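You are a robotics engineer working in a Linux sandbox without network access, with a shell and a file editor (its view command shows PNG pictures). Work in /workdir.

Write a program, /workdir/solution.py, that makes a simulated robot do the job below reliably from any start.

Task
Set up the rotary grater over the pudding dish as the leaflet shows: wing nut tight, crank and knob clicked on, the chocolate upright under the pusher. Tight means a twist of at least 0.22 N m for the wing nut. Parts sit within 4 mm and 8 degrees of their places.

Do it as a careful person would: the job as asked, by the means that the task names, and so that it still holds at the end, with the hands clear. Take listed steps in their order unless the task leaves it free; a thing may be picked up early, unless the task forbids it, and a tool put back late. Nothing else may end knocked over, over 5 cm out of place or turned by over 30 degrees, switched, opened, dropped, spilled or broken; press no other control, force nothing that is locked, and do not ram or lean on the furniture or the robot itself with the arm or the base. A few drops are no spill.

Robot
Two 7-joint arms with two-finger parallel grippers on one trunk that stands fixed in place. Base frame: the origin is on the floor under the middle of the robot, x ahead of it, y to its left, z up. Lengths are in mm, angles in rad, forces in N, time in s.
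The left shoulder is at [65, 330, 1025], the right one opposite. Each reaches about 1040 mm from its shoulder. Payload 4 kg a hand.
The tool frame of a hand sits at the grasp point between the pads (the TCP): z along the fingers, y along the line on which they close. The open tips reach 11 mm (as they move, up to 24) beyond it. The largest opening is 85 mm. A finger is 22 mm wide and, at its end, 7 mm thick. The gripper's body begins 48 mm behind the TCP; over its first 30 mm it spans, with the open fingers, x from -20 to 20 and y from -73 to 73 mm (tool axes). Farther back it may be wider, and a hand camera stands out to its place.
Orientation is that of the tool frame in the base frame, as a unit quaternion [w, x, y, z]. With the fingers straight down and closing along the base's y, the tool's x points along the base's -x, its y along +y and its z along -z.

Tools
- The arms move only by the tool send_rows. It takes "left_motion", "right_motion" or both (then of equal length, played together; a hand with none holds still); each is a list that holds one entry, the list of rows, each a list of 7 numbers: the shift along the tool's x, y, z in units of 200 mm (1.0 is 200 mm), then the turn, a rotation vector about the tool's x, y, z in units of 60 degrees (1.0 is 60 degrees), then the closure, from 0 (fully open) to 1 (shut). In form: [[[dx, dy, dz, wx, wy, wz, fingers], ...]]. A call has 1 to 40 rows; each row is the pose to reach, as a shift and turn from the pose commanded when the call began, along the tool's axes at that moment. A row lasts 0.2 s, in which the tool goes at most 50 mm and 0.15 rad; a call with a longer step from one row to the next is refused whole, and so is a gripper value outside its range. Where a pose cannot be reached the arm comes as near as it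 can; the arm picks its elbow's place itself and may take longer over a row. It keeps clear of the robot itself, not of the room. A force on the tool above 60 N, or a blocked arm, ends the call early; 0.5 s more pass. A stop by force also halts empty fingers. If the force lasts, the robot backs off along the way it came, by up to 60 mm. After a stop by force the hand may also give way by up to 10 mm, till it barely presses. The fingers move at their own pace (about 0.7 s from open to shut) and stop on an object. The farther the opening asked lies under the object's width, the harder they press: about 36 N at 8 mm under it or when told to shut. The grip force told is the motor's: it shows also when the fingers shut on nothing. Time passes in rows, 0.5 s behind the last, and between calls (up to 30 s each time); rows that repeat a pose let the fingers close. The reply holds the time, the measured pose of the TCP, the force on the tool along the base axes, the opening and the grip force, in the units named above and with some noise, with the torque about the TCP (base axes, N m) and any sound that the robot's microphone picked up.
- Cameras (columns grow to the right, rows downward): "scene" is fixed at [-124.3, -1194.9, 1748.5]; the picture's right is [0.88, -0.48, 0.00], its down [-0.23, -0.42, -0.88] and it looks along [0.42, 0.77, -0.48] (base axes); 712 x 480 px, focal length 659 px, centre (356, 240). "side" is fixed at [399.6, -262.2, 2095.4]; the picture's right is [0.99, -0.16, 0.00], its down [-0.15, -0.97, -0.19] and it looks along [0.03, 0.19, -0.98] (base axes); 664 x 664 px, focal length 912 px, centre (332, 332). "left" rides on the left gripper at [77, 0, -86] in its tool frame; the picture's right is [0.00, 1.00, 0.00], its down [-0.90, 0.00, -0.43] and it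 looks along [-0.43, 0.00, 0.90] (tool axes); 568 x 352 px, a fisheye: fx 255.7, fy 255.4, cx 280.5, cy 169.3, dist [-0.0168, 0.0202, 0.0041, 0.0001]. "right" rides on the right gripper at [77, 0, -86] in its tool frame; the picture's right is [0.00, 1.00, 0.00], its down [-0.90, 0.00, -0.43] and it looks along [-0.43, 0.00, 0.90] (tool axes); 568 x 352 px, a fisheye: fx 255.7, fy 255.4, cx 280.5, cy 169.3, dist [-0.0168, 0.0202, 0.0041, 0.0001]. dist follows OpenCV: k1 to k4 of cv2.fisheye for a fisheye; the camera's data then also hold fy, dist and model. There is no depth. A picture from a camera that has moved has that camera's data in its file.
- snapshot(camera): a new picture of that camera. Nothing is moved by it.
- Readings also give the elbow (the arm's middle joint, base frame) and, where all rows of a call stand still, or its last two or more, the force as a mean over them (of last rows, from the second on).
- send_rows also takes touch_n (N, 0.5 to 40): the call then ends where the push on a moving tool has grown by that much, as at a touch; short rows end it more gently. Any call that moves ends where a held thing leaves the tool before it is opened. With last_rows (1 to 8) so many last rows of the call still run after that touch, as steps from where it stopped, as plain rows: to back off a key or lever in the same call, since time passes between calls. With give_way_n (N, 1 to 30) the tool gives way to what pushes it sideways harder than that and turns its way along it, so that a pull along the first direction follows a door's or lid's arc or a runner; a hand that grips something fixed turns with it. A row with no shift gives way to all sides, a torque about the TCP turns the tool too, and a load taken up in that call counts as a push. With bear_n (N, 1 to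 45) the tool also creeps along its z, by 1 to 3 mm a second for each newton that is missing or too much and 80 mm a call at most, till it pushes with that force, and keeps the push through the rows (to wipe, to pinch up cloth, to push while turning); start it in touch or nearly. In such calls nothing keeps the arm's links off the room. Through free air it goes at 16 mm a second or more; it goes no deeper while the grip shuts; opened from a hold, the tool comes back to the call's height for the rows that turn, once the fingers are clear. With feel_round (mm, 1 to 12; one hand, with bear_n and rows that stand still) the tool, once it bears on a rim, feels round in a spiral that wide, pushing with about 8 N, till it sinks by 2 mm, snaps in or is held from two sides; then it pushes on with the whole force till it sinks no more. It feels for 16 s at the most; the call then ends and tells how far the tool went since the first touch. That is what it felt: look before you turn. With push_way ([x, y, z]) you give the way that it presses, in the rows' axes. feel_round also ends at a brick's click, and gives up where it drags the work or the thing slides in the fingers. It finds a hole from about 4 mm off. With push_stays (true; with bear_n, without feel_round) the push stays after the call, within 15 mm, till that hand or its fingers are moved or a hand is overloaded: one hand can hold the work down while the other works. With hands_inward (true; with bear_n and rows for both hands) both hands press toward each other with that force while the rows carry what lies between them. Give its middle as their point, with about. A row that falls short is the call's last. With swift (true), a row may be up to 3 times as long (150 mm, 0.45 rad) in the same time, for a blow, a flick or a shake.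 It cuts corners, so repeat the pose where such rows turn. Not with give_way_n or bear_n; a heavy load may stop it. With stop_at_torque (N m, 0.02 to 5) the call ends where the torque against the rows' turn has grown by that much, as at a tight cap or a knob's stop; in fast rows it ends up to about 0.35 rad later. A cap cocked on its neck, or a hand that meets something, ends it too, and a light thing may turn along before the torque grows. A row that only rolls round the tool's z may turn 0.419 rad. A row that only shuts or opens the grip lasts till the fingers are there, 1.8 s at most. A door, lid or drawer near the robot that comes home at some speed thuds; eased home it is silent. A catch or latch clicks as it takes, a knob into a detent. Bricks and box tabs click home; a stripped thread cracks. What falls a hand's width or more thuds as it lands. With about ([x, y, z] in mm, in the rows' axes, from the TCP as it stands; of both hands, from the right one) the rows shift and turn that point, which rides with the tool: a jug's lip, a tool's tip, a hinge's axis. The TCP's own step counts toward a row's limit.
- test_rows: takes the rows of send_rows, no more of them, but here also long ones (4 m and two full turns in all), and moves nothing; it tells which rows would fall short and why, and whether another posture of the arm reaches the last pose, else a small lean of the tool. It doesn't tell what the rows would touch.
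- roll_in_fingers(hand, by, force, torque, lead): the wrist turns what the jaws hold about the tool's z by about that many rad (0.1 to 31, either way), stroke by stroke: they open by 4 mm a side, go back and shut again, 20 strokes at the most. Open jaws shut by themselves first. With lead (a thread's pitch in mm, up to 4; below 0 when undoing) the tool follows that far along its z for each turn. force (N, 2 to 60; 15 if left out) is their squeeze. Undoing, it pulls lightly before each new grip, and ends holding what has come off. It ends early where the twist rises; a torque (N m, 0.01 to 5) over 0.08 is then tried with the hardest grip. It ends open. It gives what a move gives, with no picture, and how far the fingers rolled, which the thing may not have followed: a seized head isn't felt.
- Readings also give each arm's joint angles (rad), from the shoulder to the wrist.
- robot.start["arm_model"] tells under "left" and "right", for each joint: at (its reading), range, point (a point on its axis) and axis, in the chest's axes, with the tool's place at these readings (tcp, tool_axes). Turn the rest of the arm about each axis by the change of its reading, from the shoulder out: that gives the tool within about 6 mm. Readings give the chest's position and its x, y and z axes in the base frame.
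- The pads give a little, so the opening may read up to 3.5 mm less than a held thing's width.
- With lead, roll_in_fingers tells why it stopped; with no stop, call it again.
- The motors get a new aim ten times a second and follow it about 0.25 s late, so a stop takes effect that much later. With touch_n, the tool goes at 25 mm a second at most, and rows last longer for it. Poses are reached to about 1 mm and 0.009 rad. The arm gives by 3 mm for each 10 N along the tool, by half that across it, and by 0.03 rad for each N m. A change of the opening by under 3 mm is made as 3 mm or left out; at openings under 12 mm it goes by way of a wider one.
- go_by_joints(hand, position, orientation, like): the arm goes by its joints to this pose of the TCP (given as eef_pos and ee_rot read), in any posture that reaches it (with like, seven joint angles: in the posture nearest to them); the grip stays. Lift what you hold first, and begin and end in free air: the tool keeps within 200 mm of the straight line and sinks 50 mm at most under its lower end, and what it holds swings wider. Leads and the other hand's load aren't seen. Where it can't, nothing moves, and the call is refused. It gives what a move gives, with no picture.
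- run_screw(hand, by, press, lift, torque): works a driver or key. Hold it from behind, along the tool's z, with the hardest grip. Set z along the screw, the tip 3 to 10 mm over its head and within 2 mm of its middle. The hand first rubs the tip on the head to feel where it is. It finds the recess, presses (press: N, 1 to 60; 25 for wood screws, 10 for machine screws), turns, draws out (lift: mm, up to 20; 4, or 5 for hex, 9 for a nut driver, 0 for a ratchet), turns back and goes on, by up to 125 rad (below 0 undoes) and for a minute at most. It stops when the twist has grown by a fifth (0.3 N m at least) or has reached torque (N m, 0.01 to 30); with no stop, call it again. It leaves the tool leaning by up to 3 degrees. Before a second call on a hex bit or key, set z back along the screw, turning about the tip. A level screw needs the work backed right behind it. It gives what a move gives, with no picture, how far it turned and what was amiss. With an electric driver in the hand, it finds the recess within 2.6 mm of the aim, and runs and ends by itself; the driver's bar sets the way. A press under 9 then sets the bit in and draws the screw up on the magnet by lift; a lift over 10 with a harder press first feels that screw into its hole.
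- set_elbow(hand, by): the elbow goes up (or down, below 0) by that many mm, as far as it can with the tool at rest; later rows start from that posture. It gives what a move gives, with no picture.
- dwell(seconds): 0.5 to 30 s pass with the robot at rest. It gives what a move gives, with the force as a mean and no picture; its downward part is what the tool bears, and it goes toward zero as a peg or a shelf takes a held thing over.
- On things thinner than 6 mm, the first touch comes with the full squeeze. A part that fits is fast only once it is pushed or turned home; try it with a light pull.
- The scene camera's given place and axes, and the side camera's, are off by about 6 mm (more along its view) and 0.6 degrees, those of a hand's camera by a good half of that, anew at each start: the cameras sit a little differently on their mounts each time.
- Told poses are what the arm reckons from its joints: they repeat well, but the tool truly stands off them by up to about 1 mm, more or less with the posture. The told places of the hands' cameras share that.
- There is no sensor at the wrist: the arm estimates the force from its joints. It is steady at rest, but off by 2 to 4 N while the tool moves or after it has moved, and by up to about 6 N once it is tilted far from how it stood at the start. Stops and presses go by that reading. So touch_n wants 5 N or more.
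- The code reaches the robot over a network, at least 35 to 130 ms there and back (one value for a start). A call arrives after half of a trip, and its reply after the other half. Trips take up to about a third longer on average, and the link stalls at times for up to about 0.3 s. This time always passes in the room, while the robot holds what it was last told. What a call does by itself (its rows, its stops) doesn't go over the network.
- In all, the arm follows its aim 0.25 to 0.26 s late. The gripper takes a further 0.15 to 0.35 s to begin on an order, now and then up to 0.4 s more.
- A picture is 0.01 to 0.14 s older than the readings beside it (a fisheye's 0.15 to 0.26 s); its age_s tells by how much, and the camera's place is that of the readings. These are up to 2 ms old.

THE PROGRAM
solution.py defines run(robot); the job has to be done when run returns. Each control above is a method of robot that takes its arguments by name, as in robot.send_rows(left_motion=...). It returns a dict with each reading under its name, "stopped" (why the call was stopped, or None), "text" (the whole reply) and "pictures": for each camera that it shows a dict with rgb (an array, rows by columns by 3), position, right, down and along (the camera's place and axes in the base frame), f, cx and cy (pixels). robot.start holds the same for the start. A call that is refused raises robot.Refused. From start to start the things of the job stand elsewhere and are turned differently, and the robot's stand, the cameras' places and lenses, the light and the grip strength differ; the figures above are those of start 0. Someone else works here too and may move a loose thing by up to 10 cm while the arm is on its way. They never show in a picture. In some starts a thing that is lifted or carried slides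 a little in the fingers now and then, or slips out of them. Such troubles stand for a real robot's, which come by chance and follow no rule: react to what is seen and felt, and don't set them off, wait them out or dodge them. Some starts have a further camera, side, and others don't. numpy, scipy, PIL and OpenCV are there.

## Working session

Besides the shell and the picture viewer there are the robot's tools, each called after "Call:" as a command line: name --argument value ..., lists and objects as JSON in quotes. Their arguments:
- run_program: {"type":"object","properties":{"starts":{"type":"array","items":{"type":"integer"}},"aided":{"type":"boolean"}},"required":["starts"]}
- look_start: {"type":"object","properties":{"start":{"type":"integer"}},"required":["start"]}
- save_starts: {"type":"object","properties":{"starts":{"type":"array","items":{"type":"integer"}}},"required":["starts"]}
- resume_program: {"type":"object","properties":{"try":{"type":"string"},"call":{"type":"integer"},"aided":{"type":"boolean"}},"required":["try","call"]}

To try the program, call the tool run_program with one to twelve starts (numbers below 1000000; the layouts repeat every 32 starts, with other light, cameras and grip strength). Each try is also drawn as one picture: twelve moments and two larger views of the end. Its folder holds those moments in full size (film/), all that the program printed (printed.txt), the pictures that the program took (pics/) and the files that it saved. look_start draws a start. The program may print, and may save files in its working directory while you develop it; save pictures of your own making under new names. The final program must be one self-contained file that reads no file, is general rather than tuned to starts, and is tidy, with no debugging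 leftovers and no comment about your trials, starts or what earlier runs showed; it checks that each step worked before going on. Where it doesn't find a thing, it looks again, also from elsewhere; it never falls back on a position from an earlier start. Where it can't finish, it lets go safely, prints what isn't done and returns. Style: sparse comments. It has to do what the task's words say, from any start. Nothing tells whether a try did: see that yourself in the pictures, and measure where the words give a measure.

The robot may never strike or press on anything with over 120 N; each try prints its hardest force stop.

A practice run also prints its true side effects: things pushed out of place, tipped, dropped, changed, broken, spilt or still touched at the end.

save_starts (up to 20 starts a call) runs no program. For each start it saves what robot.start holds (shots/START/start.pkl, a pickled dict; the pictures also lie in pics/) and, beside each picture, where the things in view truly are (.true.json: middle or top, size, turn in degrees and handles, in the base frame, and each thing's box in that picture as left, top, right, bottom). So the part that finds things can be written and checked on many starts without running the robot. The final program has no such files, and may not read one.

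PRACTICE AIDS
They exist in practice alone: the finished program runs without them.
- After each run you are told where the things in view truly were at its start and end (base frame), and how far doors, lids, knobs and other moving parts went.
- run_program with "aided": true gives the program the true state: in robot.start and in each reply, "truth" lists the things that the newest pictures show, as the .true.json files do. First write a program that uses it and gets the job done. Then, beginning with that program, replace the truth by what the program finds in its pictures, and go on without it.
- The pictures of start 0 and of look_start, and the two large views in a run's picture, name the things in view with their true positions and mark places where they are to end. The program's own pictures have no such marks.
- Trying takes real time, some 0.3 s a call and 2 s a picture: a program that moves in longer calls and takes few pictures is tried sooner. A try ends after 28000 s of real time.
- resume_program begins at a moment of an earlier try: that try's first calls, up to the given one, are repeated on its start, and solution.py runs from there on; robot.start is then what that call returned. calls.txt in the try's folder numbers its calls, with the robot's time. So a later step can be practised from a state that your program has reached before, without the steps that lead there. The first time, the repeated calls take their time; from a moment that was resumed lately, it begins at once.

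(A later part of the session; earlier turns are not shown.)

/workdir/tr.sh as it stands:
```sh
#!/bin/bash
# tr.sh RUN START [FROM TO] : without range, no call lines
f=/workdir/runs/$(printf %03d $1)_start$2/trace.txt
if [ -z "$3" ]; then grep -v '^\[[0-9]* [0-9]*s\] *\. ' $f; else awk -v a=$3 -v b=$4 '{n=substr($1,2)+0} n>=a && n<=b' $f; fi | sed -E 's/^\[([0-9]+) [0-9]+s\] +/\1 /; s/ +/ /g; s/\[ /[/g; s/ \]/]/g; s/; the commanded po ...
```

Call:
run_program --starts '[5,12,17,22,29,11,16,24]' --aided true

```text
start 5: the program ran to its end; ended at 1235 s after 664 calls; force stops 0; side effects: none; picture: runs/042_start5/film.png
truly, at the start (base frame, mm): grater base middle [477.0, 141.0, 927.0], turned -84.0 degrees; grater housing middle [545.0, 316.0, 965.0], turned -114.0 degrees; thick washer middle [656.0, 98.0, 904.0], turned 78.0 degrees; pudding dish middle [661.0, 295.0, 918.0], turned 4.0 degrees; grater drum middle [652.0, 182.0, 929.0], turned -88.0 degrees; grater hopper middle [574.0, -26.0, 920.0], turned -158.0 degrees; chocolate chunk middle [658.0, 26.0, 915.0], turned 112.0 degrees; grater pusher middle [393.0, -7.0, 928.0], turned 49.0 degrees; wing nut middle [453.0, -21.0, 909.0], turned -32.0 degrees; grater crank middle [649.0, -112.0, 915.0], turned 151.0 degrees; crank knob middle [527.0, -106.0, 912.0], turned -94.0 degrees; small burner cap middle [569.0, -302.0, 931.0], turned -90.0 degrees; small burner crown middle [569.0, -302.0, 923.0], turned -90.0 degrees; pan support middle [569.0, -302.0, 931.0], turned -90.0 degrees; front left knob middle [443.0, -374.0, 921.0], turned to 0.0 degrees (shut 0.0, open 160.0); back left knob middle [443.0, -427.0, 921.0], turned to 0.0 degrees (shut 0.0, open 160.0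)
truly, at the end (base frame, mm): grater base middle [476.0, 141.0, 927.0], turned -84.0 degrees; grater housing middle [473.0, 107.0, 983.0], turned -85.0 degrees; thick washer middle [438.0, 106.0, 929.0], turned -141.0 degrees; pudding dish middle [489.0, 180.0, 927.0], turned -105.0 degrees; grater drum middle [495.0, 111.0, 1007.0], turned 5.0 degrees; grater hopper middle [495.0, 111.0, 1057.0], turned -85.0 degrees; chocolate chunk middle [493.0, 111.0, 1044.0], turned -172.0 degrees; grater pusher middle [493.0, 112.0, 1087.0], turned 94.0 degrees; wing nut middle [438.0, 107.0, 942.0], turned 170.0 degrees; grater crank middle [500.0, 64.0, 984.0], turned 2.0 degrees; crank knob middle [502.0, 52.0, 956.0], turned -175.0 degrees; front left knob middle [443.0, -374.0, 921.0], turned to 0.0 degrees (shut 0.0, open 160.0); oven mode dial middle [335.0, -279.0, 808.0], turned to 0.0 degrees (shut 0.0, open 270.0); back left knob middle [443.0, -427.0, 921.0], turned to 0.0 degrees (shut 0.0, open 160.0); fridge door middle [311.0, 681.0, 1262.0], turned to 0.0 degrees (shut 0.0, open 112.0)
truly, parts that move: front left knob turns from 0 (shut) to 160 (open) degrees: 0 at the start, 0 to 0 on the way, 0 at the end; back left knob turns from 0 (shut) to 160 (open) degrees: 0 at the start, 0 to 0 on the way, 0 at the end; oven mode dial turns from 0 (shut) to 270 (open) degrees: 0 at the start, 0 to 0 on the way, 0 at the end; top left drawer unit drawer slides from 0 (shut) to 470 (open) mm: 0 at the start, 0 to 0 on the way, 0 at the end; fridge door turns from 0 (shut) to 112 (open) degrees: 0 at the start, 0 to 0 on the way, 0 at the end; second left drawer unit drawer slides from 0 (shut) to 470 (open) mm: 0 at the start, 0 to 0 on the way, 0 at the end
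trying again: the crank was let fall
trying again: the chocolate was let fall
the grater is set up
summary turns6.19 DROP:crank find_missing set_down:crank DROP:chocolate find_missing choc[-0.4 -2.   1.8]
calls 658 real 1053 loose set()

start 12: the program ran to its end; ended at 1186 s after 623 calls; force stops 0; side effects: none; picture: runs/042_start12/film.png
truly, at the start (base frame, mm): grater base middle [499.0, 118.0, 927.0], turned -90.0 degrees; grater housing middle [425.0, 272.0, 965.0], turned 73.0 degrees; thick washer middle [416.0, 347.0, 904.0], turned 68.0 degrees; pudding dish middle [561.0, 276.0, 918.0], turned -104.0 degrees; grater drum middle [649.0, 206.0, 929.0], turned -94.0 degrees; grater hopper middle [629.0, -60.0, 920.0], turned 123.0 degrees; chocolate chunk middle [641.0, 325.0, 915.0], turned -136.0 degrees; grater pusher middle [670.0, 114.0, 928.0], turned 142.0 degrees; wing nut middle [605.0, 75.0, 909.0], turned 91.0 degrees; grater crank middle [514.0, -75.0, 915.0], turned -66.0 degrees; crank knob middle [406.0, -67.0, 912.0], turned -159.0 degrees; small burner cap middle [569.0, -302.0, 931.0], turned -90.0 degrees; small burner crown middle [569.0, -302.0, 923.0], turned -90.0 degrees; pan support middle [569.0, -302.0, 931.0], turned -90.0 degrees; fridge door middle [311.0, 681.0, 1262.0], turned to 0.0 degrees (shut 0.0, open 112.0); front left knob middle [443.0, -374.0, 921.0], turned to 0.0 degrees (shut 0.0, open 160.0)
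truly, at the end (base frame, mm): grater base middle [499.0, 118.0, 927.0], turned -94.0 degrees; grater housing middle [491.0, 86.0, 983.0], turned -95.0 degrees; thick washer middle [455.0, 91.0, 929.0], turned -63.0 degrees; pudding dish middle [517.0, 155.0, 927.0], turned 161.0 degrees; grater drum middle [513.0, 86.0, 1007.0], turned -5.0 degrees; grater hopper middle [512.0, 88.0, 1057.0], turned 85.0 degrees; chocolate chunk middle [511.0, 89.0, 1045.0], turned 175.0 degrees; grater pusher middle [511.0, 88.0, 1088.0], turned 85.0 degrees; wing nut middle [455.0, 91.0, 942.0], turned -2.0 degrees; grater crank middle [509.0, 39.0, 984.0], turned -15.0 degrees; crank knob middle [509.0, 27.0, 956.0], turned 175.0 degrees; front left knob middle [443.0, -374.0, 921.0], turned to 0.0 degrees (shut 0.0, open 160.0); oven mode dial middle [335.0, -279.0, 808.0], turned to 0.0 degrees (shut 0.0, open 270.0); back left knob middle [443.0, -427.0, 921.0], turned to 0.0 degrees (shut 0.0, open 160.0); fridge door middle [311.0, 681.0, 1262.0], turned to 0.0 degrees (shut 0.0, open 112.0)
truly, parts that move: fridge door turns from 0 (shut) to 112 (open) degrees: 0 at the start, 0 to 0 on the way, 0 at the end; front left knob turns from 0 (shut) to 160 (open) degrees: 0 at the start, 0 to 0 on the way, 0 at the end; back left knob turns from 0 (shut) to 160 (open) degrees: 0 at the start, 0 to 0 on the way, 0 at the end; oven mode dial turns from 0 (shut) to 270 (open) degrees: 0 at the start, 0 to 0 on the way, 0 at the end; top left drawer unit drawer slides from 0 (shut) to 470 (open) mm: 0 at the start, 0 to 0 on the way, 0 at the end; second left drawer unit drawer slides from 0 (shut) to 470 (open) mm: 0 at the start, 0 to 0 on the way, 0 at the end
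trying again: the nut was let fall
trying again: the hopper was let fall
the grater is set up
summary set_down:nut DROP:nut find_missing turns6.29 DROP:hopper find_missing choc[-1.5 -2.5 -0.7]
calls 623 real 998 loose set()

start 17: the program ran to its end; ended at 1277 s after 671 calls; force stops 0; side effects: none; picture: runs/042_start17/film.png
truly, at the start (base frame, mm): grater base middle [504.0, 15.0, 927.0], turned -88.0 degrees; grater housing middle [420.0, 185.0, 965.0], turned -18.0 degrees; thick washer middle [402.0, 20.0, 904.0], turned -25.0 degrees; pudding dish middle [570.0, 192.0, 918.0], turned 66.0 degrees; grater drum middle [660.0, 52.0, 929.0], turned -102.0 degrees; grater hopper middle [391.0, -155.0, 920.0], turned -101.0 degrees; chocolate chunk middle [376.0, -69.0, 915.0], turned 14.0 degrees; grater pusher middle [527.0, -155.0, 928.0], turned -29.0 degrees; wing nut middle [614.0, -199.0, 909.0], turned -1.0 degrees; grater crank middle [628.0, -110.0, 915.0], turned 23.0 degrees; crank knob middle [469.0, -169.0, 912.0], turned 160.0 degrees; drum rest middle [661.0, 55.0, 906.0], turned -93.0 degrees; small burner cap middle [569.0, -402.0, 931.0], turned -90.0 degrees; front left knob middle [443.0, -474.0, 921.0], turned to 0.0 degrees (shut 0.0, open 160.0); small burner crown middle [569.0, -402.0, 923.0], turned -90.0 degrees; pan support middle [569.0, -402.0, 931.0], turned -90.0 degrees
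truly, at the end (base frame, mm): grater base middle [501.0, 14.0, 927.0], turned -89.0 degrees; grater housing middle [496.0, -19.0, 983.0], turned -88.0 degrees; thick washer middle [460.0, -17.0, 929.0], turned -87.0 degrees; pudding dish middle [516.0, 52.0, 927.0], turned -42.0 degrees; grater drum middle [518.0, -17.0, 1007.0], turned -178.0 degrees; grater hopper middle [518.0, -15.0, 1057.0], turned -89.0 degrees; chocolate chunk middle [519.0, -15.0, 1044.0], turned 1.0 degrees; grater pusher middle [519.0, -15.0, 1087.0], turned -89.0 degrees; wing nut middle [460.0, -17.0, 942.0], turned 19.0 degrees; grater crank middle [519.0, -64.0, 984.0], turned -4.0 degrees; crank knob middle [520.0, -76.0, 956.0], turned -179.0 degrees; fridge door middle [311.0, 581.0, 1262.0], turned to 0.0 degrees (shut 0.0, open 112.0); oven mode dial middle [335.0, -379.0, 808.0], turned to 0.0 degrees (shut 0.0, open 270.0); front left knob middle [443.0, -474.0, 921.0], turned to 0.0 degrees (shut 0.0, open 160.0); back left knob middle [443.0, -527.0, 921.0], turned to 0.0 degrees (shut 0.0, open 160.0)
truly, parts that move: front left knob turns from 0 (shut) to 160 (open) degrees: 0 at the start, 0 to 0 on the way, 0 at the end; back left knob turns from 0 (shut) to 160 (open) degrees: 0 at the start, 0 to 0 on the way, 0 at the end; oven mode dial turns from 0 (shut) to 270 (open) degrees: 0 at the start, 0 to 0 on the way, 0 at the end; top left drawer unit drawer slides from 0 (shut) to 470 (open) mm: 0 at the start, 0 to 0 on the way, 0 at the end; fridge door turns from 0 (shut) to 112 (open) degrees: 0 at the start, 0 to 0 on the way, 0 at the end; second left drawer unit drawer slides from 0 (shut) to 470 (open) mm: 0 at the start, 0 to 0 on the way, 0 at the end
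trying again: the nut was let fall
trying again: the crank was let fall
trying again: the chocolate was let fall
the grater is set up
summary DROP:nut find_missing turns6.21 DROP:crank find_missing set_down:pusher DROP:chocolate find_missing choc[ 0.5 -0.  -1.4]
calls 671 real 1076 loose set()

start 22: the program ran to its end; ended at 1022 s after 532 calls; force stops 0; side effects: none; picture: runs/042_start22/film.png
truly, at the start (base frame, mm): grater base middle [488.0, 19.0, 927.0], turned -89.0 degrees; grater housing middle [463.0, 200.0, 965.0], turned -90.0 degrees; thick washer middle [389.0, -94.0, 904.0], turned -84.0 degrees; pudding dish middle [569.0, 195.0, 918.0], turned 27.0 degrees; grater drum middle [625.0, 72.0, 929.0], turned -83.0 degrees; grater hopper middle [556.0, -154.0, 920.0], turned 92.0 degrees; chocolate chunk middle [630.0, -87.0, 915.0], turned -61.0 degrees; grater pusher middle [630.0, -206.0, 928.0], turned -102.0 degrees; wing nut middle [369.0, 180.0, 909.0], turned 80.0 degrees; grater crank middle [425.0, -160.0, 915.0], turned -140.0 degrees; crank knob middle [503.0, -214.0, 912.0], turned 104.0 degrees; drum rest middle [624.0, 75.0, 906.0], turned -75.0 degrees; top left drawer unit drawer middle [578.0, 8.0, 780.0], slid to 0.0 (shut 0.0, open 470.0); small burner cap middle [569.0, -402.0, 931.0], turned -90.0 degrees; small burner crown middle [569.0, -402.0, 923.0], turned -90.0 degrees; pan support middle [569.0, -402.0, 931.0], turned -90.0 degrees
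truly, at the end (base frame, mm): grater base middle [487.0, 18.0, 927.0], turned -89.0 degrees; grater housing middle [481.0, -15.0, 983.0], turned -88.0 degrees; thick washer middle [445.0, -12.0, 929.0], turned 162.0 degrees; pudding dish middle [502.0, 56.0, 927.0], turned -88.0 degrees; grater drum middle [503.0, -13.0, 1007.0], turned -133.0 degrees; grater hopper middle [503.0, -12.0, 1057.0], turned 91.0 degrees; chocolate chunk middle [502.0, -14.0, 1045.0], turned -88.0 degrees; grater pusher middle [502.0, -11.0, 1088.0], turned -89.0 degrees; wing nut middle [445.0, -12.0, 942.0], turned -9.0 degrees; grater crank middle [505.0, -60.0, 983.0], turned -7.0 degrees; crank knob middle [506.0, -72.0, 956.0], turned -179.0 degrees; fridge door middle [311.0, 581.0, 1262.0], turned to 0.0 degrees (shut 0.0, open 112.0); oven mode dial middle [335.0, -379.0, 808.0], turned to 0.0 degrees (shut 0.0, open 270.0); front left knob middle [443.0, -474.0, 921.0], turned to 0.0 degrees (shut 0.0, open 160.0); back left knob middle [443.0, -527.0, 921.0], turned to 0.0 degrees (shut 0.0, open 160.0)
truly, parts that move: top left drawer unit drawer slides from 0 (shut) to 470 (open) mm: 0 at the start, 0 to 0 on the way, 0 at the end; oven mode dial turns from 0 (shut) to 270 (open) degrees: 0 at the start, 0 to 0 on the way, 0 at the end; front left knob turns from 0 (shut) to 160 (open) degrees: 0 at the start, 0 to 0 on the way, 0 at the end; back left knob turns from 0 (shut) to 160 (open) degrees: 0 at the start, 0 to 0 on the way, 0 at the end; fridge door turns from 0 (shut) to 112 (open) degrees: 0 at the start, 0 to 0 on the way, 0 at the end; second left drawer unit drawer slides from 0 (shut) to 470 (open) mm: 0 at the start, 0 to 0 on the way, 0 at the end
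trying again: the wing nut isn't tight yet
the grater is set up
summary turns6.19 choc[ 1.2 -3.  -1.7]
calls 532 real 903 loose set()

start 29: the program ran to its end; ended at 1130 s after 613 calls; force stops 0; side effects: none; picture: runs/042_start29/film.png
truly, at the start (base frame, mm): grater base middle [476.0, -101.0, 927.0], turned -75.0 degrees; grater housing middle [400.0, 78.0, 965.0], turned -15.0 degrees; thick washer middle [519.0, 104.0, 904.0], turned 51.0 degrees; pudding dish middle [629.0, 111.0, 918.0], turned -87.0 degrees; grater drum middle [624.0, -38.0, 929.0], turned -127.0 degrees; grater hopper middle [618.0, -276.0, 920.0], turned 116.0 degrees; chocolate chunk middle [529.0, 42.0, 915.0], turned 142.0 degrees; grater pusher middle [695.0, -328.0, 928.0], turned 38.0 degrees; wing nut middle [478.0, -266.0, 909.0], turned -42.0 degrees; grater crank middle [555.0, -323.0, 915.0], turned 99.0 degrees; crank knob middle [610.0, -131.0, 912.0], turned -61.0 degrees; fridge door middle [311.0, 481.0, 1262.0], turned to 0.0 degrees (shut 0.0, open 112.0)
truly, at the end (base frame, mm): grater base middle [476.0, -101.0, 927.0], turned -74.0 degrees; grater housing middle [478.0, -135.0, 983.0], turned -74.0 degrees; thick washer middle [442.0, -141.0, 929.0], turned -24.0 degrees; pudding dish middle [480.0, -61.0, 927.0], turned 165.0 degrees; grater drum middle [499.0, -127.0, 1007.0], turned 15.0 degrees; grater hopper middle [498.0, -127.0, 1057.0], turned 105.0 degrees; chocolate chunk middle [498.0, -125.0, 1045.0], turned 106.0 degrees; grater pusher middle [497.0, -127.0, 1088.0], turned 105.0 degrees; wing nut middle [443.0, -141.0, 942.0], turned -139.0 degrees; grater crank middle [512.0, -173.0, 984.0], turned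 3.0 degrees; crank knob middle [516.0, -184.0, 956.0], turned 16.0 degrees; fridge door middle [311.0, 481.0, 1262.0], turned to 0.0 degrees (shut 0.0, open 112.0); oven mode dial middle [335.0, -479.0, 808.0], turned to 0.0 degrees (shut 0.0, open 270.0)
truly, parts that move: fridge door turns from 0 (shut) to 112 (open) degrees: 0 at the start, 0 to 0 on the way, 0 at the end; oven mode dial turns from 0 (shut) to 270 (open) degrees: 0 at the start, 0 to 0 on the way, 0 at the end; top left drawer unit drawer slides from 0 (shut) to 470 (open) mm: 0 at the start, 0 to 0 on the way, 0 at the end; front left knob turns from 0 (shut) to 160 (open) degrees: 0 at the start, 0 to 0 on the way, 0 at the end; second left drawer unit drawer slides from 0 (shut) to 470 (open) mm: 0 at the start, 0 to 0 on the way, 0 at the end; back left knob turns from 0 (shut) to 160 (open) degrees: 0 at the start, 0 to 0 on the way, 0 at the end
trying again: the chocolate was let fall
the grater is set up
summary turns6.22 set_down:crank DROP:chocolate find_missing choc[-0.5 -2.   1.2]
calls 612 real 982 loose set()

start 11: the program ran to its end; ended at 1330 s after 688 calls; force stops 0; side effects: none; picture: runs/042_start11/film.png
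truly, at the start (base frame, mm): grater base middle [487.0, 20.0, 927.0], turned -89.0 degrees; grater housing middle [392.0, 191.0, 965.0], turned -164.0 degrees; thick washer middle [674.0, 123.0, 904.0], turned -155.0 degrees; pudding dish middle [662.0, 211.0, 918.0], turned -166.0 degrees; grater drum middle [658.0, 40.0, 929.0], turned -64.0 degrees; grater hopper middle [461.0, -177.0, 920.0], turned -97.0 degrees; chocolate chunk middle [559.0, -149.0, 915.0], turned 116.0 degrees; grater pusher middle [642.0, -129.0, 928.0], turned 104.0 degrees; wing nut middle [406.0, -153.0, 909.0], turned 86.0 degrees; grater crank middle [601.0, -199.0, 915.0], turned -178.0 degrees; crank knob middle [585.0, -73.0, 912.0], turned 90.0 degrees; drum rest middle [656.0, 42.0, 906.0], turned -56.0 degrees; small burner cap middle [569.0, -402.0, 931.0], turned -90.0 degrees; small burner crown middle [569.0, -402.0, 923.0], turned -90.0 degrees; pan support middle [569.0, -402.0, 931.0], turned -90.0 degrees
truly, at the end (base frame, mm): grater base middle [486.0, 19.0, 927.0], turned -89.0 degrees; grater housing middle [479.0, -13.0, 983.0], turned -89.0 degrees; thick washer middle [444.0, -11.0, 929.0], turned 172.0 degrees; pudding dish middle [501.0, 57.0, 927.0], turned 56.0 degrees; grater drum middle [501.0, -11.0, 1007.0], turned -179.0 degrees; grater hopper middle [502.0, -10.0, 1057.0], turned -89.0 degrees; chocolate chunk middle [503.0, -10.0, 1045.0], turned 96.0 degrees; grater pusher middle [504.0, -9.0, 1088.0], turned 91.0 degrees; wing nut middle [444.0, -11.0, 942.0], turned 42.0 degrees; grater crank middle [502.0, -58.0, 984.0], turned -166.0 degrees; crank knob middle [502.0, -70.0, 956.0], turned 2.0 degrees; fridge door middle [311.0, 581.0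, 1262.0], turned to 0.0 degrees (shut 0.0, open 112.0); oven mode dial middle [335.0, -379.0, 808.0], turned to 0.0 degrees (shut 0.0, open 270.0); front left knob middle [443.0, -474.0, 921.0], turned to 0.0 degrees (shut 0.0, open 160.0); back left knob middle [443.0, -527.0, 921.0], turned to 0.0 degrees (shut 0.0, open 160.0)
truly, parts that move: oven mode dial turns from 0 (shut) to 270 (open) degrees: 0 at the start, 0 to 0 on the way, 0 at the end; front left knob turns from 0 (shut) to 160 (open) degrees: 0 at the start, 0 to 0 on the way, 0 at the end; back left knob turns from 0 (shut) to 160 (open) degrees: 0 at the start, 0 to 0 on the way, 0 at the end; top left drawer unit drawer slides from 0 (shut) to 470 (open) mm: 0 at the start, 0 to 0 on the way, 0 at the end; fridge door turns from 0 (shut) to 112 (open) degrees: 0 at the start, 0 to 0 on the way, 0 at the end; second left drawer unit drawer slides from 0 (shut) to 470 (open) mm: 0 at the start, 0 to 0 on the way, 0 at the end
trying again: the nut was let fall
trying again: the wing nut isn't tight yet
trying again: the hopper was let fall
trying again: the pusher was let fall
the grater is set up
summary DROP:nut find_missing turns6.16 DROP:hopper find_missing choc[0.4 1.  4.6] DROP:pusher find_missing
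calls 688 real 1094 loose set()

start 16: the program ran to its end; ended at 1379 s after 740 calls; force stops 0; side effects: none; picture: runs/042_start16/film.png
truly, at the start (base frame, mm): grater base middle [475.0, 16.0, 927.0], turned -94.0 degrees; grater housing middle [518.0, 191.0, 965.0], turned 33.0 degrees; thick washer middle [436.0, 212.0, 904.0], turned 157.0 degrees; pudding dish middle [650.0, 212.0, 918.0], turned -81.0 degrees; grater drum middle [635.0, 96.0, 929.0], turned -85.0 degrees; grater hopper middle [391.0, -147.0, 920.0], turned -94.0 degrees; chocolate chunk middle [620.0, -7.0, 915.0], turned -128.0 degrees; grater pusher middle [585.0, -185.0, 928.0], turned -116.0 degrees; wing nut middle [451.0, -223.0, 909.0], turned -171.0 degrees; grater crank middle [649.0, -72.0, 915.0], turned 158.0 degrees; crank knob middle [526.0, -123.0, 912.0], turned 153.0 degrees; small burner cap middle [569.0, -402.0, 931.0], turned -90.0 degrees; small burner crown middle [569.0, -402.0, 923.0], turned -90.0 degrees; pan support middle [569.0, -402.0, 931.0], turned -90.0 degrees; front left knob middle [443.0, -474.0, 921.0], turned to 0.0 degrees (shut 0.0, open 160.0); oven mode dial middle [335.0, -379.0, 808.0], turned to 0.0 degrees (shut 0.0, open 270.0)
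truly, at the end (base frame, mm): grater base middle [474.0, 14.0, 927.0], turned -95.0 degrees; grater housing middle [465.0, -17.0, 983.0], turned -96.0 degrees; thick washer middle [430.0, -12.0, 929.0], turned -69.0 degrees; pudding dish middle [493.0, 50.0, 927.0], turned 119.0 degrees; grater drum middle [487.0, -19.0, 1007.0], turned -6.0 degrees; grater hopper middle [487.0, -16.0, 1057.0], turned -95.0 degrees; chocolate chunk middle [487.0, -18.0, 1044.0], turned -96.0 degrees; grater pusher middle [487.0, -16.0, 1087.0], turned -96.0 degrees; wing nut middle [429.0, -12.0, 942.0], turned -148.0 degrees; grater crank middle [483.0, -66.0, 983.0], turned -8.0 degrees; crank knob middle [483.0, -78.0, 956.0], turned 174.0 degrees; fridge door middle [311.0, 581.0, 1262.0], turned to 0.0 degrees (shut 0.0, open 112.0); oven mode dial middle [335.0, -379.0, 808.0], turned to 0.0 degrees (shut 0.0, open 270.0); front left knob middle [443.0, -474.0, 921.0], turned to 0.0 degrees (shut 0.0, open 160.0); back left knob middle [443.0, -527.0, 921.0], turned to 0.0 degrees (shut 0.0, open 160.0)
truly, parts that move: front left knob turns from 0 (shut) to 160 (open) degrees: 0 at the start, 0 to 0 on the way, 0 at the end; oven mode dial turns from 0 (shut) to 270 (open) degrees: 0 at the start, 0 to 0 on the way, 0 at the end; fridge door turns from 0 (shut) to 112 (open) degrees: 0 at the start, 0 to 0 on the way, 0 at the end; back left knob turns from 0 (shut) to 160 (open) degrees: 0 at the start, 0 to 0 on the way, 0 at the end; top left drawer unit drawer slides from 0 (shut) to 470 (open) mm: 0 at the start, 0 to 0 on the way, 0 at the end; second left drawer unit drawer slides from 0 (shut) to 470 (open) mm: 0 at the start, 0 to 0 on the way, 0 at the end
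trying again: the nut was let fall
trying again: the knob was let fall
trying again: the hopper was let fall
trying again: the pusher was let fall
the grater is set up
summary DROP:nut find_missing turns6.19 set_down:crank DROP:knob find_missing DROP:hopper find_missing choc[ 0.5  0.5 -1.5] DROP:pusher find_missing
calls 740 real 1171 loose set()

start 24: the program ran to its end; ended at 354 s after 150 calls; force stops 0; side effects: gr spacer on the floor; picture: runs/042_start24/film.png
truly, at the start (base frame, mm): grater base middle [549.0, 68.0, 927.0], turned -90.0 degrees; grater housing middle [512.0, 248.0, 965.0], turned -83.0 degrees; thick washer middle [437.0, 171.0, 904.0], turned 41.0 degrees; pudding dish middle [695.0, 262.0, 918.0], turned 21.0 degrees; grater drum middle [719.0, 146.0, 929.0], turned -101.0 degrees; grater hopper middle [719.0, -72.0, 920.0], turned 1.0 degrees; chocolate chunk middle [612.0, -165.0, 915.0], turned -15.0 degrees; grater pusher middle [674.0, 37.0, 928.0], turned 38.0 degrees; wing nut middle [608.0, -105.0, 909.0], turned 0.0 degrees; grater crank middle [494.0, -71.0, 915.0], turned -18.0 degrees; crank knob middle [600.0, 198.0, 912.0], turned -73.0 degrees; small burner cap middle [619.0, -352.0, 931.0], turned -90.0 degrees; front left knob middle [493.0, -424.0, 921.0], turned to 0.0 degrees (shut 0.0, open 160.0); small burner crown middle [619.0, -352.0, 923.0], turned -90.0 degrees; pan support middle [619.0, -352.0, 931.0], turned -90.0 degrees; oven mode dial middle [385.0, -329.0, 808.0], turned to 0.0 degrees (shut 0.0, open 270.0)
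truly, at the end (base frame, mm): grater base middle [549.0, 68.0, 927.0], turned -90.0 degrees; grater housing middle [543.0, 35.0, 983.0], turned -90.0 degrees; thick washer middle [-45.0, 545.0, 4.0], turned -38.0 degrees; pudding dish middle [695.0, 262.0, 918.0], turned 21.0 degrees; grater drum middle [719.0, 146.0, 929.0], turned -101.0 degrees; grater hopper middle [719.0, -72.0, 920.0], turned 1.0 degrees; chocolate chunk middle [612.0, -165.0, 915.0], turned -15.0 degrees; grater pusher middle [674.0, 37.0, 928.0], turned 38.0 degrees; wing nut middle [608.0, -105.0, 909.0], turned 0.0 degrees; grater crank middle [494.0, -71.0, 915.0], turned -18.0 degrees; crank knob middle [600.0, 198.0, 912.0], turned -73.0 degrees; fridge door middle [361.0, 631.0, 1262.0], turned to 0.0 degrees (shut 0.0, open 112.0); oven mode dial middle [385.0, -329.0, 808.0], turned to 0.0 degrees (shut 0.0, open 270.0); front left knob middle [493.0, -424.0, 921.0], turned to 0.0 degrees (shut 0.0, open 160.0); back left knob middle [493.0, -477.0, 921.0], turned to 0.0 degrees (shut 0.0, open 160.0)
truly, parts that move: front left knob turns from 0 (shut) to 160 (open) degrees: 0 at the start, 0 to 0 on the way, 0 at the end; oven mode dial turns from 0 (shut) to 270 (open) degrees: 0 at the start, 0 to 0 on the way, 0 at the end; back left knob turns from 0 (shut) to 160 (open) degrees: 0 at the start, 0 to 0 on the way, 0 at the end; fridge door turns from 0 (shut) to 112 (open) degrees: 0 at the start, 0 to 0 on the way, 0 at the end; top left drawer unit drawer slides from 0 (shut) to 470 (open) mm: 0 at the start, 0 to 0 on the way, 0 at the end; second left drawer unit drawer slides from 0 (shut) to 470 (open) mm: 0 at the start, 0 to 0 on the way, 0 at the end
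trying again: the washer was let fall
giving up: there is no way to take the washer
not done: the washer isn't mounted; the nut isn't mounted; the dish isn't mounted; the drum isn't mounted; the crank isn't mounted; the knob isn't mounted; the hopper isn't mounted; the chocolate isn't mounted; the pusher isn't mounted; the wing nut isn't tight
summary DROP:washer find_missing
calls 150 real 442 loose {'washer', 'knob', 'hopper', 'drum', 'chocolate', 'pusher', 'nut', 'crank', 'dish'}
```

```bash
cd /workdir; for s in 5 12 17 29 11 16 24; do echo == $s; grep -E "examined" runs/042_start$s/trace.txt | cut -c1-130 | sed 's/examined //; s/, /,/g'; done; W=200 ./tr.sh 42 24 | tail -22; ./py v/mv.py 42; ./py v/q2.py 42
```

```text
== 5
[367 684s]       crank  [ 654.  -112.3  909.4] [0.0,-0.0,1.0] err [0.3 1.  0.2] tilt 0 yaw 157.0 [(0,0,0.85),(1,0,
[567 958s]       chocolate  [665.1   7.1 911.2] [0.0,1.0,-0.0] err [-0.9  0.1  0.2] tilt 90 yaw -69.0 [(0,0,0.46),(1
== 12
[90 188s]       nut  [625.   49.4 907.3] [0.0,-0.0,1.0] err [ 1.  -0.6  0.4] tilt 0 yaw -155.0 [(0,0,0.79),(1,0,0.
[514 877s]       hopper  [622.2 -57.1 920.6] [0.0,0.0,1.0] err [1.2 0.9 0.2] tilt 0 yaw 128.0 [(0,0,0.9),(1,0,0.36
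== 17
[145 259s]       nut  [ 671.8 -210.1  907.3] [0.0,0.0,1.0] err [-0.2 -0.1  0.3] tilt 0 yaw 60.0 [(0,0,0.55),(1,0,0
[400 732s]       crank  [ 619.1 -107.9  909.2] [-0.0,0.0,1.0] err [-0.1  0.1  0.1] tilt 0 yaw 21.0 [(0,0,0.85),(0,1
[596 996s]       chocolate  [380.6 -61.  915. ] [0.0,-0.0,1.0] err [-0.4 -0.  -0. ] tilt 0 yaw 3.0 [(0,0,0.89),(1,0
== 29
[531 897s]       chocolate  [529.7  42.4 914.9] [0.0,0.0,-1.0] err [ 0.7  0.4 -0.1] tilt 0 yaw 141.0 [(0,0,0.79),(0,
== 11
[145 264s]       nut  [ 405.1 -154.9  907.3] [-0.0,-0.0,1.0] err [0.1 0.1 0.4] tilt 0 yaw 81.0 [(0,0,0.76),(1,0,0.
[528 919s]       hopper  [ 451.  -188.7  920.6] [0.0,0.0,1.0] err [-0.   0.3  0.2] tilt 0 yaw -95.0 [(0,0,0.83),(1,
[650 1050s]       pusher  [ 640.8 -129.4  927.2] [-0.0,0.0,1.0] err [-0.2  0.6 -0.1] tilt 0 yaw 107.0 [(0,0,0.84),(1
== 16
[151 268s]       nut  [ 450.2 -222.9  907.2] [-0.0,-0.0,1.0] err [0.2 0.1 0.2] tilt 0 yaw -170.0 [(0,0,0.68),(1,0,
[498 878s]       knob  [ 517.9 -121.8  911.4] [0.99,-0.13,0.06] err [ 0.9  1.2 -0.6] tilt 86 yaw 169.0 [(0,0,0.27),(
[588 1003s]       hopper  [ 390.3 -153.9  920.2] [0.0,-0.0,1.0] err [ 0.3  0.1 -0.2] tilt 0 yaw -105.0 [(0,0,0.87),(
[704 1127s]       pusher  [ 584.8 -184.3  927.3] [-0.0,0.0,1.0] err [-0.2  0.7  0. ] tilt 0 yaw -115.0 [(0,0,0.79),(
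== 24
[132 315s]       washer missing [398.1  32.3 910.7] [-0.99,0.13,-0.0] err [ 443.1 -512.7  906.7] tilt 180 yaw -38.0 [0.
[148 426s]       washer  [387.6 300.  910.7] [-0.99,-0.13,-0.0] err [ 432.6 -245.   906.7] tilt 180 yaw -38.0 [(0,0,0
114 missing {'washer'}
114 recognise base housing drum dish hopper crank pusher chocolate knob washer nut True
114 found washer [398.1 32.3 910.7] [-1. 0.1 -0.] err [443.1 -512.7 906.7] tilt 180 yaw -38.0
114 missing set()
114 examine washer
132 examined washer missing [398.1 32.3 910.7] [-0.99, 0.13, -0.0] err [443.1 -512.7 906.7] tilt 180 yaw -38.0 [0.0]
132 recognise base housing drum dish hopper crank pusher chocolate knob washer nut True
132 found washer [398.7 305.3 910.7] [-1. 0.1 -0.] err [443.7 -239.7 906.7] tilt 180 yaw -38.0
132 missing set()
132 examine washer
148 examined washer [387.6 300. 910.7] [-0.99, -0.13, -0.0] err [432.6 -245. 906.7] tilt 180 yaw -38.0 [(0, 0, 0.31), (1, 0, 0.61), 0.63]
148 step
148 next_move washer
148 make_way washer
148 lay_anew washer 
148 clear_round washer
148 lay_anew washer 
148 !! next_move Lost('there is no way to take the washer')
148 finish
148 recover
148 recover
150 END 354.4 loose {'washer', 'knob', 'hopper', 'drum', 'chocolate', 'pusher', 'nut', 'crank', 'dish'}
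042_start11
    housing [-3 -1  0] tighten_@180..tighten_@273
    nut [-2  0 -5] tighten_@180..tighten_@273
042_start12
    housing [-3  1  0] tighten_@200..take_dish@326
    washer [-2  3  0] tighten_@200..take_dish@326
    nut [-3  4 -6] tighten_@200..take_dish@326
042_start16
    nut [-1  0 -6] tighten_@181..take_dish@311
042_start17
    base [-3 -1  0] tighten_@180..take_dish@303
    housing [-2 -2  0] tighten_@180..take_dish@303
    washer [-3  0  0] tighten_@180..take_dish@303
    nut [-2 -1 -6] tighten_@180..take_dish@303
042_start22
    nut [ 0  0 -3] tighten_@130..tighten_@191
    nut [-1  0 -3] tighten_@191..take_dish@281
042_start24
042_start29
    nut [ 0  0 -6] tighten_@141..take_dish@265
    pan support [202  -2   0] take_hopper@467..take_pusher@578
042_start5
    nut [-1  0 -6] tighten_@132..take_dish@260
11 
12 
16 examine_hopper@575:4
17 
22 
24 
29 
5 
```

```bash
cd /workdir && ls && wc -l src/*.py && cat mk.sh && grep -n "over_counter" -r src
```

```text
crop.py
dev.py
dev_tail.py
dry.py
dryt.py
e1.py
ed.py
exp_drop.py
exp_fall.py
exp_look.py
lay.py
m1.py
m2.py
m3.py
m4.py
m5.py
mk.sh
mkp.sh
mont.py
p1.py
p10.py
p11.py
p12.py
p13.py
p14.py
p15.py
p16.py
p2.py
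p3.py
p4.py
p5.py
p6.py
p7.py
p8.py
p9.py
pics
plib.py
py
runs
shots
simw.py
solution.py
src
src_031
src_032
src_035
src_037
src_038
src_040
start0
stress.py
tr.sh
v
xlib.py
   149 src/a_geom.py
   111 src/b_view.py
   164 src/c_parts.py
   283 src/d_see.py
    92 src/e_kin.py
   202 src/f_room.py
    96 src/g_arm.py
   266 src/h_plan.py
   142 src/i_cell.py
   251 src/j_watch.py
   110 src/k_handle.py
   101 src/l_next.py
   424 src/m_job.py
  2391 total
#!/bin/sh
# mk.sh [final | RUNDIR CALL]
cd /workdir
if [ "$1" = final ]; then cat src/[a-z]_*.py > solution.py; exit; fi
cat src/[a-z]_*.py dev_tail.py > solution.py
if [ -n "$1" ]; then echo "RESUME = ('$1', $2)" >> solution.py; fi
src/h_plan.py:187:            if bend and not self.cell.over_counter(track[1:-1], 20).all():
src/k_handle.py:99:                    if self.over_counter(P).all() and others.query(P, distance_upper_bound=6)[0].min() > 5:
src/i_cell.py:39:    def over_counter(self, P, margin=0):
```

```bash
cd /workdir && cat src/j_watch.py
```

```text
# ---------------------------------------------------------------- keeping track of the things

SURVEY = ((60, 100, -60), (200, 110, -45), (200, 270, 0), (190, 420, 45), (50, 420, 90), (50, 270, 30))
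LEFT_SURVEY = ((60, 400, 30), (170, 440, -45), (110, 250, 0))
LARGE, SMALL = ("base", "housing", "drum", "dish", "hopper", "crank", "pusher"), ("chocolate", "knob", "washer", "nut")
NEAR_ALIKE = {"knob": shift(z=35) @ DOWN, "hopper": turn(EZ, 90), "pusher": turn(EZ, 90)}
IN_FINGERS, SLIPPED = vec(0.7, 0.3, 0.7, 0.5, 1.5, 0.5), vec(1.5, 0.4, 1.5, 1, 3, 1)
SEATED = vec(1.5, 1.5, 1.5, 3, 3, 3)
THREE_SIDES = ((0, 80), (60, 50), (-60, 50))


class Watch(Cell):
    def __init__(self, robot):
        super().__init__(robot)
        self.missing, self.ruled_out = set(LARGE + SMALL), defaultdict(list)
        self.oriented = False

    def assembly(self):
        return {name: T for name, T in self.at.items() if name not in self.loose and name != "rest"}

    def aloft(self, name):
        return centre(name, self.at[name])[2] > COUNTER + 100

    def known(self):
        gone = self.missing | (set(self.assembly()) if "base" in self.missing else set())
        return {name: T for name, T in self.at.items() if name not in gone}

    def put(self, name, T):
        """Note a thing's new pose; what is mounted on the base goes with it."""
        if name == "base" and name in self.at:
            change = T @ inv(self.at[name])
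            self.at.update({part: change @ A for part, A in self.assembly().items()})
        self.at[name] = T
        self.missing.discard(name)

    def note_rest(self):
        """The drum's rest is under the drum, if that lies so high."""
        T = self.at["drum"]
        if abs(centre("drum", T)[2] - COUNTER - 29) < 1:
            self.at["rest"] = shift(*apply(T, (0, 0, 51))[:2], COUNTER) @ turn(EZ, heading(T[:3, 2]))

    def calibrate(self, arm, views):
        for attempt in range(4):
            mount = camera_mount([view.pic for view in views]) if views else None
            if mount is not None:
                return self.remount(arm, views, mount)
            views += self.survey(arm, [(120, 400 - 90 * attempt, 40 * attempt)])
        raise Trouble(f"the {arm.side} camera doesn't show its fingers")

    def remount(self, arm, views, mount):
        arm.mount = mount
        for view in views:
            view.mount = mount

    def get_bearings(self):
        """Find the counter, tune the hands' cameras and find the parts."""
        self.corner = find_hob([arm.view(self.reply) for arm in self.arms])
        if self.corner is None:
            self.corner = find_hob([View(self.robot.snapshot(camera="scene")["pictures"]["scene"], screen=np.zeros((0, 3, 3)))])
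        if self.corner is None:
            raise Trouble("the counter isn't in sight")
        self.room, seen = kitchen(self.corner), {}
        for arm, stops in ((self.left, LEFT_SURVEY), (self.right, SURVEY)):
            seen[arm] = self.survey(arm, stops)
            self.calibrate(arm, seen[arm])
        views = seen[self.left] + seen[self.right]
        self.recognise(views, LARGE)
        for arm in (self.right, self.left, self.right) if self.at else ():
            self.remount(arm, seen[arm], camera_lean(seen[arm], self.at))
            for name, T in self.at.items():
                self.at[name] = refit(views, name, T, self.at).pose
        finds, self.oriented = self.recognise(views, LARGE) | self.recognise(views, SMALL), True
        for name in finds:
            if finds[name] < 0.62:
                self.check_find(name)

    def recognise(self, views, names, any_way=False):
        """Search the pictures for those of these things that are missing; gives how well each find matches."""
        names, finds = [name for name in names if name in self.missing], {}
        if not names or not views:
            return finds
        masked = {name: T for name, T in self.known().items() if name != "base" or not any_way}
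        scan = Scan(views, self.corner + (-60, -60), self.corner + (330, 540), masked)
        for name in names:
            ways = [(k, 0) for k in range(len(rests(name)) if any_way or name == "knob" else 1)]
            ways += [(k, PLATE) for k, _ in ways if any_way and name != "base"]
            match = search(scan, views, name, self.known(), ways, self.ruled_out[name], 5 + len(ways))
            if match.share > 0.5:
                self.put(name, self.right_way_round(views, match.pose) if name == "base" else match.pose)
                finds[name] = match.share
                if name == "drum" and "rest" not in self.at:
                    self.note_rest()
        return finds

    def right_way_round(self, views, T):
        """The base's plate looks the same from both ends; what stands on it tells them apart."""
        mounted = [MESH[name].at(inv(self.at["base"]) @ A) for name, A in self.assembly().items() if name != "base"]
        fittings, hiding = sum(mounted, base_fittings()), screens(views, "base", T, self.known())
        T = max((T @ S for S in spins(2)), key=lambda A: fit(views, fittings, A, ON_COUNTER / 5, None, hiding, FINE).share)
        return refit(views, "base", T, self.known()).pose

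    def check_find(self, name):
        views = self.look_closely(centre(name, self.at[name]))
        if views and not self.locate(views[0], name):
            self.ruled_out[name].append(self.at[name])

    def examine(self, name):
        """See from three sides whether a part is where it was found, and how it lies."""
        self.missing.add(name)
        spot = centre(name, self.at[name])
        views = [view for side in THREE_SIDES for view in self.look_closely(spot, *side)]
        match = how_it_lies(views, name, spot, self.known()) if views else Match(self.at[name], 1, 0)
        if match.share < 0.5:
            return self.ruled_out[name].append(self.at[name])
        self.put(name, match.pose)
        if name == "drum":
            self.note_rest()

    def find_missing(self):
        """Look for the missing things round where they were, then all over the counter."""
        spots = [centre(name, self.at[name])[:2] - self.corner for name in self.missing & set(self.at)]
        near = [(*np.clip(p + (0, 45 * np.sign(yaw)), 0, (260, 480)), yaw) for p in spots for yaw in (-70, 0, 70)]
        arm = self.left if near and self.parked(self.right) else self.right
        rounds = [(arm, near), (self.other(arm), near), (self.right, SURVEY), (self.left, [(x, y, -yaw) for x, y, yaw in SURVEY])]
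        views = []
        for arm, stops in rounds:
            if self.missing and stops:
                views = self.survey(arm, stops) + views[:6]
                for any_way in (False, True, True):
                    for name in self.recognise(views, LARGE + SMALL, any_way):
                        self.check_find(name) if name == "base" else self.examine(name)
        self.ruled_out.clear()

    def locate(self, view, name):
        """Take a loose part's pose anew from a close picture; false if it isn't there."""
        T = self.at[name]
        match = polish([view], name, refit([view], name, T, self.at, reaches=WIDE), self.at)
        if name in NEAR_ALIKE and (name != "knob" or abs(T[2, 2]) < 0.5):
            rival = resting(name, match.pose @ NEAR_ALIKE[name], top_under(name, T))
            match = max(match, polish([view], name, refit([view], name, rival, self.at), self.at), key=share)
        if match.share < (0.5 if right_colour([view], name, match.pose, self.at) else 0.75):
            self.missing.add(name)
            return False
        self.put(name, match.pose)
        return True

    def locate_assembly(self, view, focus):
        """Take the pose of the base and all on it anew, going most by what is near the focus."""
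        base = self.at["base"]
        parts = {name: inv(base) @ T for name, T in self.assembly().items()}
        firm = scene({name: T for name, T in parts.items() if name not in ("crank", "knob", "chocolate", "pusher")})
        hiding = [[view.screen] + [apply(T, MESH[name].tris) for name, T in self.at.items() if name not in parts or name == "crank"]]
        level = shift(*base[:2, 3], COUNTER) @ turn(EZ, heading(base[:3, 0]))

        def near(T):
            return fit([view], firm, T, vec(4, 4, 0.15, 0.03, 0.03, 1.5), pose(focus), hiding, WIDE, 60)

        match = near(level)
        if match.share < 0.48:
            pushed = max((near(moved(level, vec(*d, 0))) for d in np.r_[circle(8, 6), circle(16, 10)]), key=share)
            match = near(pushed.pose) if pushed.share > max(match.share + 0.15, 0.5) else match
        if match.share > 0.4:
            self.put("base", match.pose)
        elif match.share < 0.22 and match.length > 25:
            self.missing.add("base")
            raise Trouble("the base isn't where it was")

    def locate_in_hand(self, view, arm):
        """Take the held part's pose in the fingers anew; it may have slid down or turned between the pads."""
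        name, T = arm.holds, arm.T
        mesh, hiding = MESH[name], screens([view], name, T @ arm.held, self.at)
        pads = T @ shift(z=tip_reach(arm.opening) - 8)
        match = fit([view], mesh, T @ arm.held, IN_FINGERS, pads, hiding, FINE)
        if match.share < 0.68:
            down = unit(-T[2, :3] * vec(1, 0, 1) + 0.01 * EZ)
            slides = [d * down for d in (0, 4, 8, 12, 17)] + [-4 * down, 4 * np.cross(EY, down), -4 * np.cross(EY, down)]
            best = 0.1
            for slide, turned, twisted in product(slides, (0, -8, 8, -18, 18), (0, -8, 8) if name == "knob" else (0,)):
                start = pads @ nudge(np.r_[slide, twisted, turned, 0]) @ inv(pads) @ T @ arm.held
                slipped = fit([view], mesh, start, SLIPPED, pads, hiding, WIDE[2:])
                far, swung = gap(inv(pads) @ slipped.pose @ inv(T @ arm.held) @ pads, np.eye(4))
                gain = slipped.share - match.share - min(0.015 * far + 0.01 * swung, 0.2)
                if gain > best and slipped.share > 0.5:
                    best, found = gain, slipped
            if best > 0.1:
                # depth shows only in the part's size, so a small change of it counts for nothing
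                sight = unit(centre(name, self.at[name]) - view.T[:3, 3])
                deeper, doubt = (centre(name, found.pose) - centre(name, self.at[name])) @ sight, 45 / RADIUS[name]
                match = found._replace(pose=moved(found.pose, -np.clip(deeper, -doubt, doubt) * sight))
        if match.share > 0.4:
            arm.held, self.at[name] = inv(T) @ match.pose, match.pose
        return match.share

    def locate_crank(self, view):
        """Take the crank's swing anew, from where its bare pin stands out; if the knob hides that, from its edges."""
        plumb, eye = self.at["housing"] @ SEATS["crank"].pose, view.T[:3, 3]
        before = screens([view], "crank", self.at["crank"], self.at)
        hiding = np.concatenate(before[0] + [lathe((12.4, 0), (12.4, 19)).at(plumb).tris])

        def contrast(T):
            axis = apply(T, [(PIN, 0, z) for z in range(9, 29)])
            P = axis[:, None] + np.arange(-6.25, 6.3, 0.5)[:, None] * unit(np.cross(T[:3, 2], axis[0] - eye))
            uv = view.project(P)
            seen = view.shows(uv).all(1) & ~hidden(P[:, 0], hiding, eye) & ~hidden(P[:, -1], hiding, eye)
            colour = (view.sample(view.channels, uv) * vec(0.3, 1, 1))[seen].sum(0) / (seen.sum() + 2)
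            left, right = (np.linalg.norm(side.mean(0) - colour[5:-5].mean(0)) for side in (colour[:5], colour[-5:]))
            return np.sqrt(left * right)

        T = max((plumb @ turn(EZ, swung) for swung in np.arange(-30, 30.1, 0.25)), key=contrast)
        if contrast(T) < 25:
            match = max((fit([view], MESH["crank"], plumb @ turn(EZ, swung), vec(0.3, 0.3, 0.3, 0.1, 0.1, 4), plumb, before, FINE)
                         for swung in range(-24, 25, 6)), key=share)
            T = match.pose if match.share > 0.4 else self.at["crank"]
        self.at["crank"] = T

    def locate_chocolate(self, views):
        """Take the chocolate's place anew and give its offsets and its twist; in the dark chute only its hue shows it."""
        hopper = refit(views[:1], "hopper", self.at["hopper"], self.at, SEATED, WIDE[1:]).pose
        top = moved(self.at["housing"], (hopper - self.at["hopper"])[:3, 3] * (1, 1, 0)) @ SEATS["pusher"].pose
        P, twists = plane(np.arange(-20, 20.1, 0.5), np.arange(-20, 20.1, 0.5), 0), np.arange(-16, 17)
        near, far = np.sort(np.abs(P[..., :2]), -1).transpose(2, 0, 1)
        square = ((11.2 - far) * np.exp(-0.5 * ((11.2 - far) / 1.5) ** 2) * (near < 10)).astype(np.float32)
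        middle, scores = far < 6, []
        for twist in twists:
            spots = apply(top @ turn(EZ, twist), P)
            light, red, yellow = np.mean([view.sample(view.channels, view.project(spots)) for view in views], 0).transpose(2, 0, 1)
            hue = (red - 0.6 * yellow) / np.maximum(light, np.median(light[middle]) + 1e-3)
            scores.append(cv2.filter2D(np.clip(hue - np.median(hue[middle]), -0.5, 0.15).astype(np.float32), -1, square)[middle])
        best = np.max(scores, 1)
        x, y, _ = apply(turn(EZ, twists[best.argmax()]), P[middle][scores[best.argmax()].argmax()])
        y = np.clip(y, -3, 3)
        self.at["chocolate"] = top @ shift(x, y, -30)
        return x, y, np.average(twists, weights=np.maximum(best - 0.85 * best.max(), 1e-9))

    def locate_wings(self, view):
        """Take the wing nut's turn anew, if the picture clearly shows another."""
        T, play = self.at["nut"], vec(0.4, 0.4, 1, 0.5, 0.5, 6)
        matches = [refit([view], "nut", T @ turn(EZ, turned), self.at, play) for turned in range(0, 180, 12)]
        if max(matches, key=share).share > max(matches[0].share + 0.15, 0.5):
            self.at["nut"] = max(matches, key=share).pose

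    def watch(self, view):
        """Notice if a thing in the picture has been moved."""
        for name in self.loose - self.missing - {arm.holds for arm in self.arms} | {"base"}:
            T = self.at[name]
            if np.linalg.norm(centre(name, T) - view.T[:3, 3]) < 330 and not self.aloft(name):
                match = refit([view], name, T, self.at, reaches=WIDE)
                if match.length > 1.5 * RADIUS[name] + 10 and match.share < 0.2:
                    self.missing.add(name)
```

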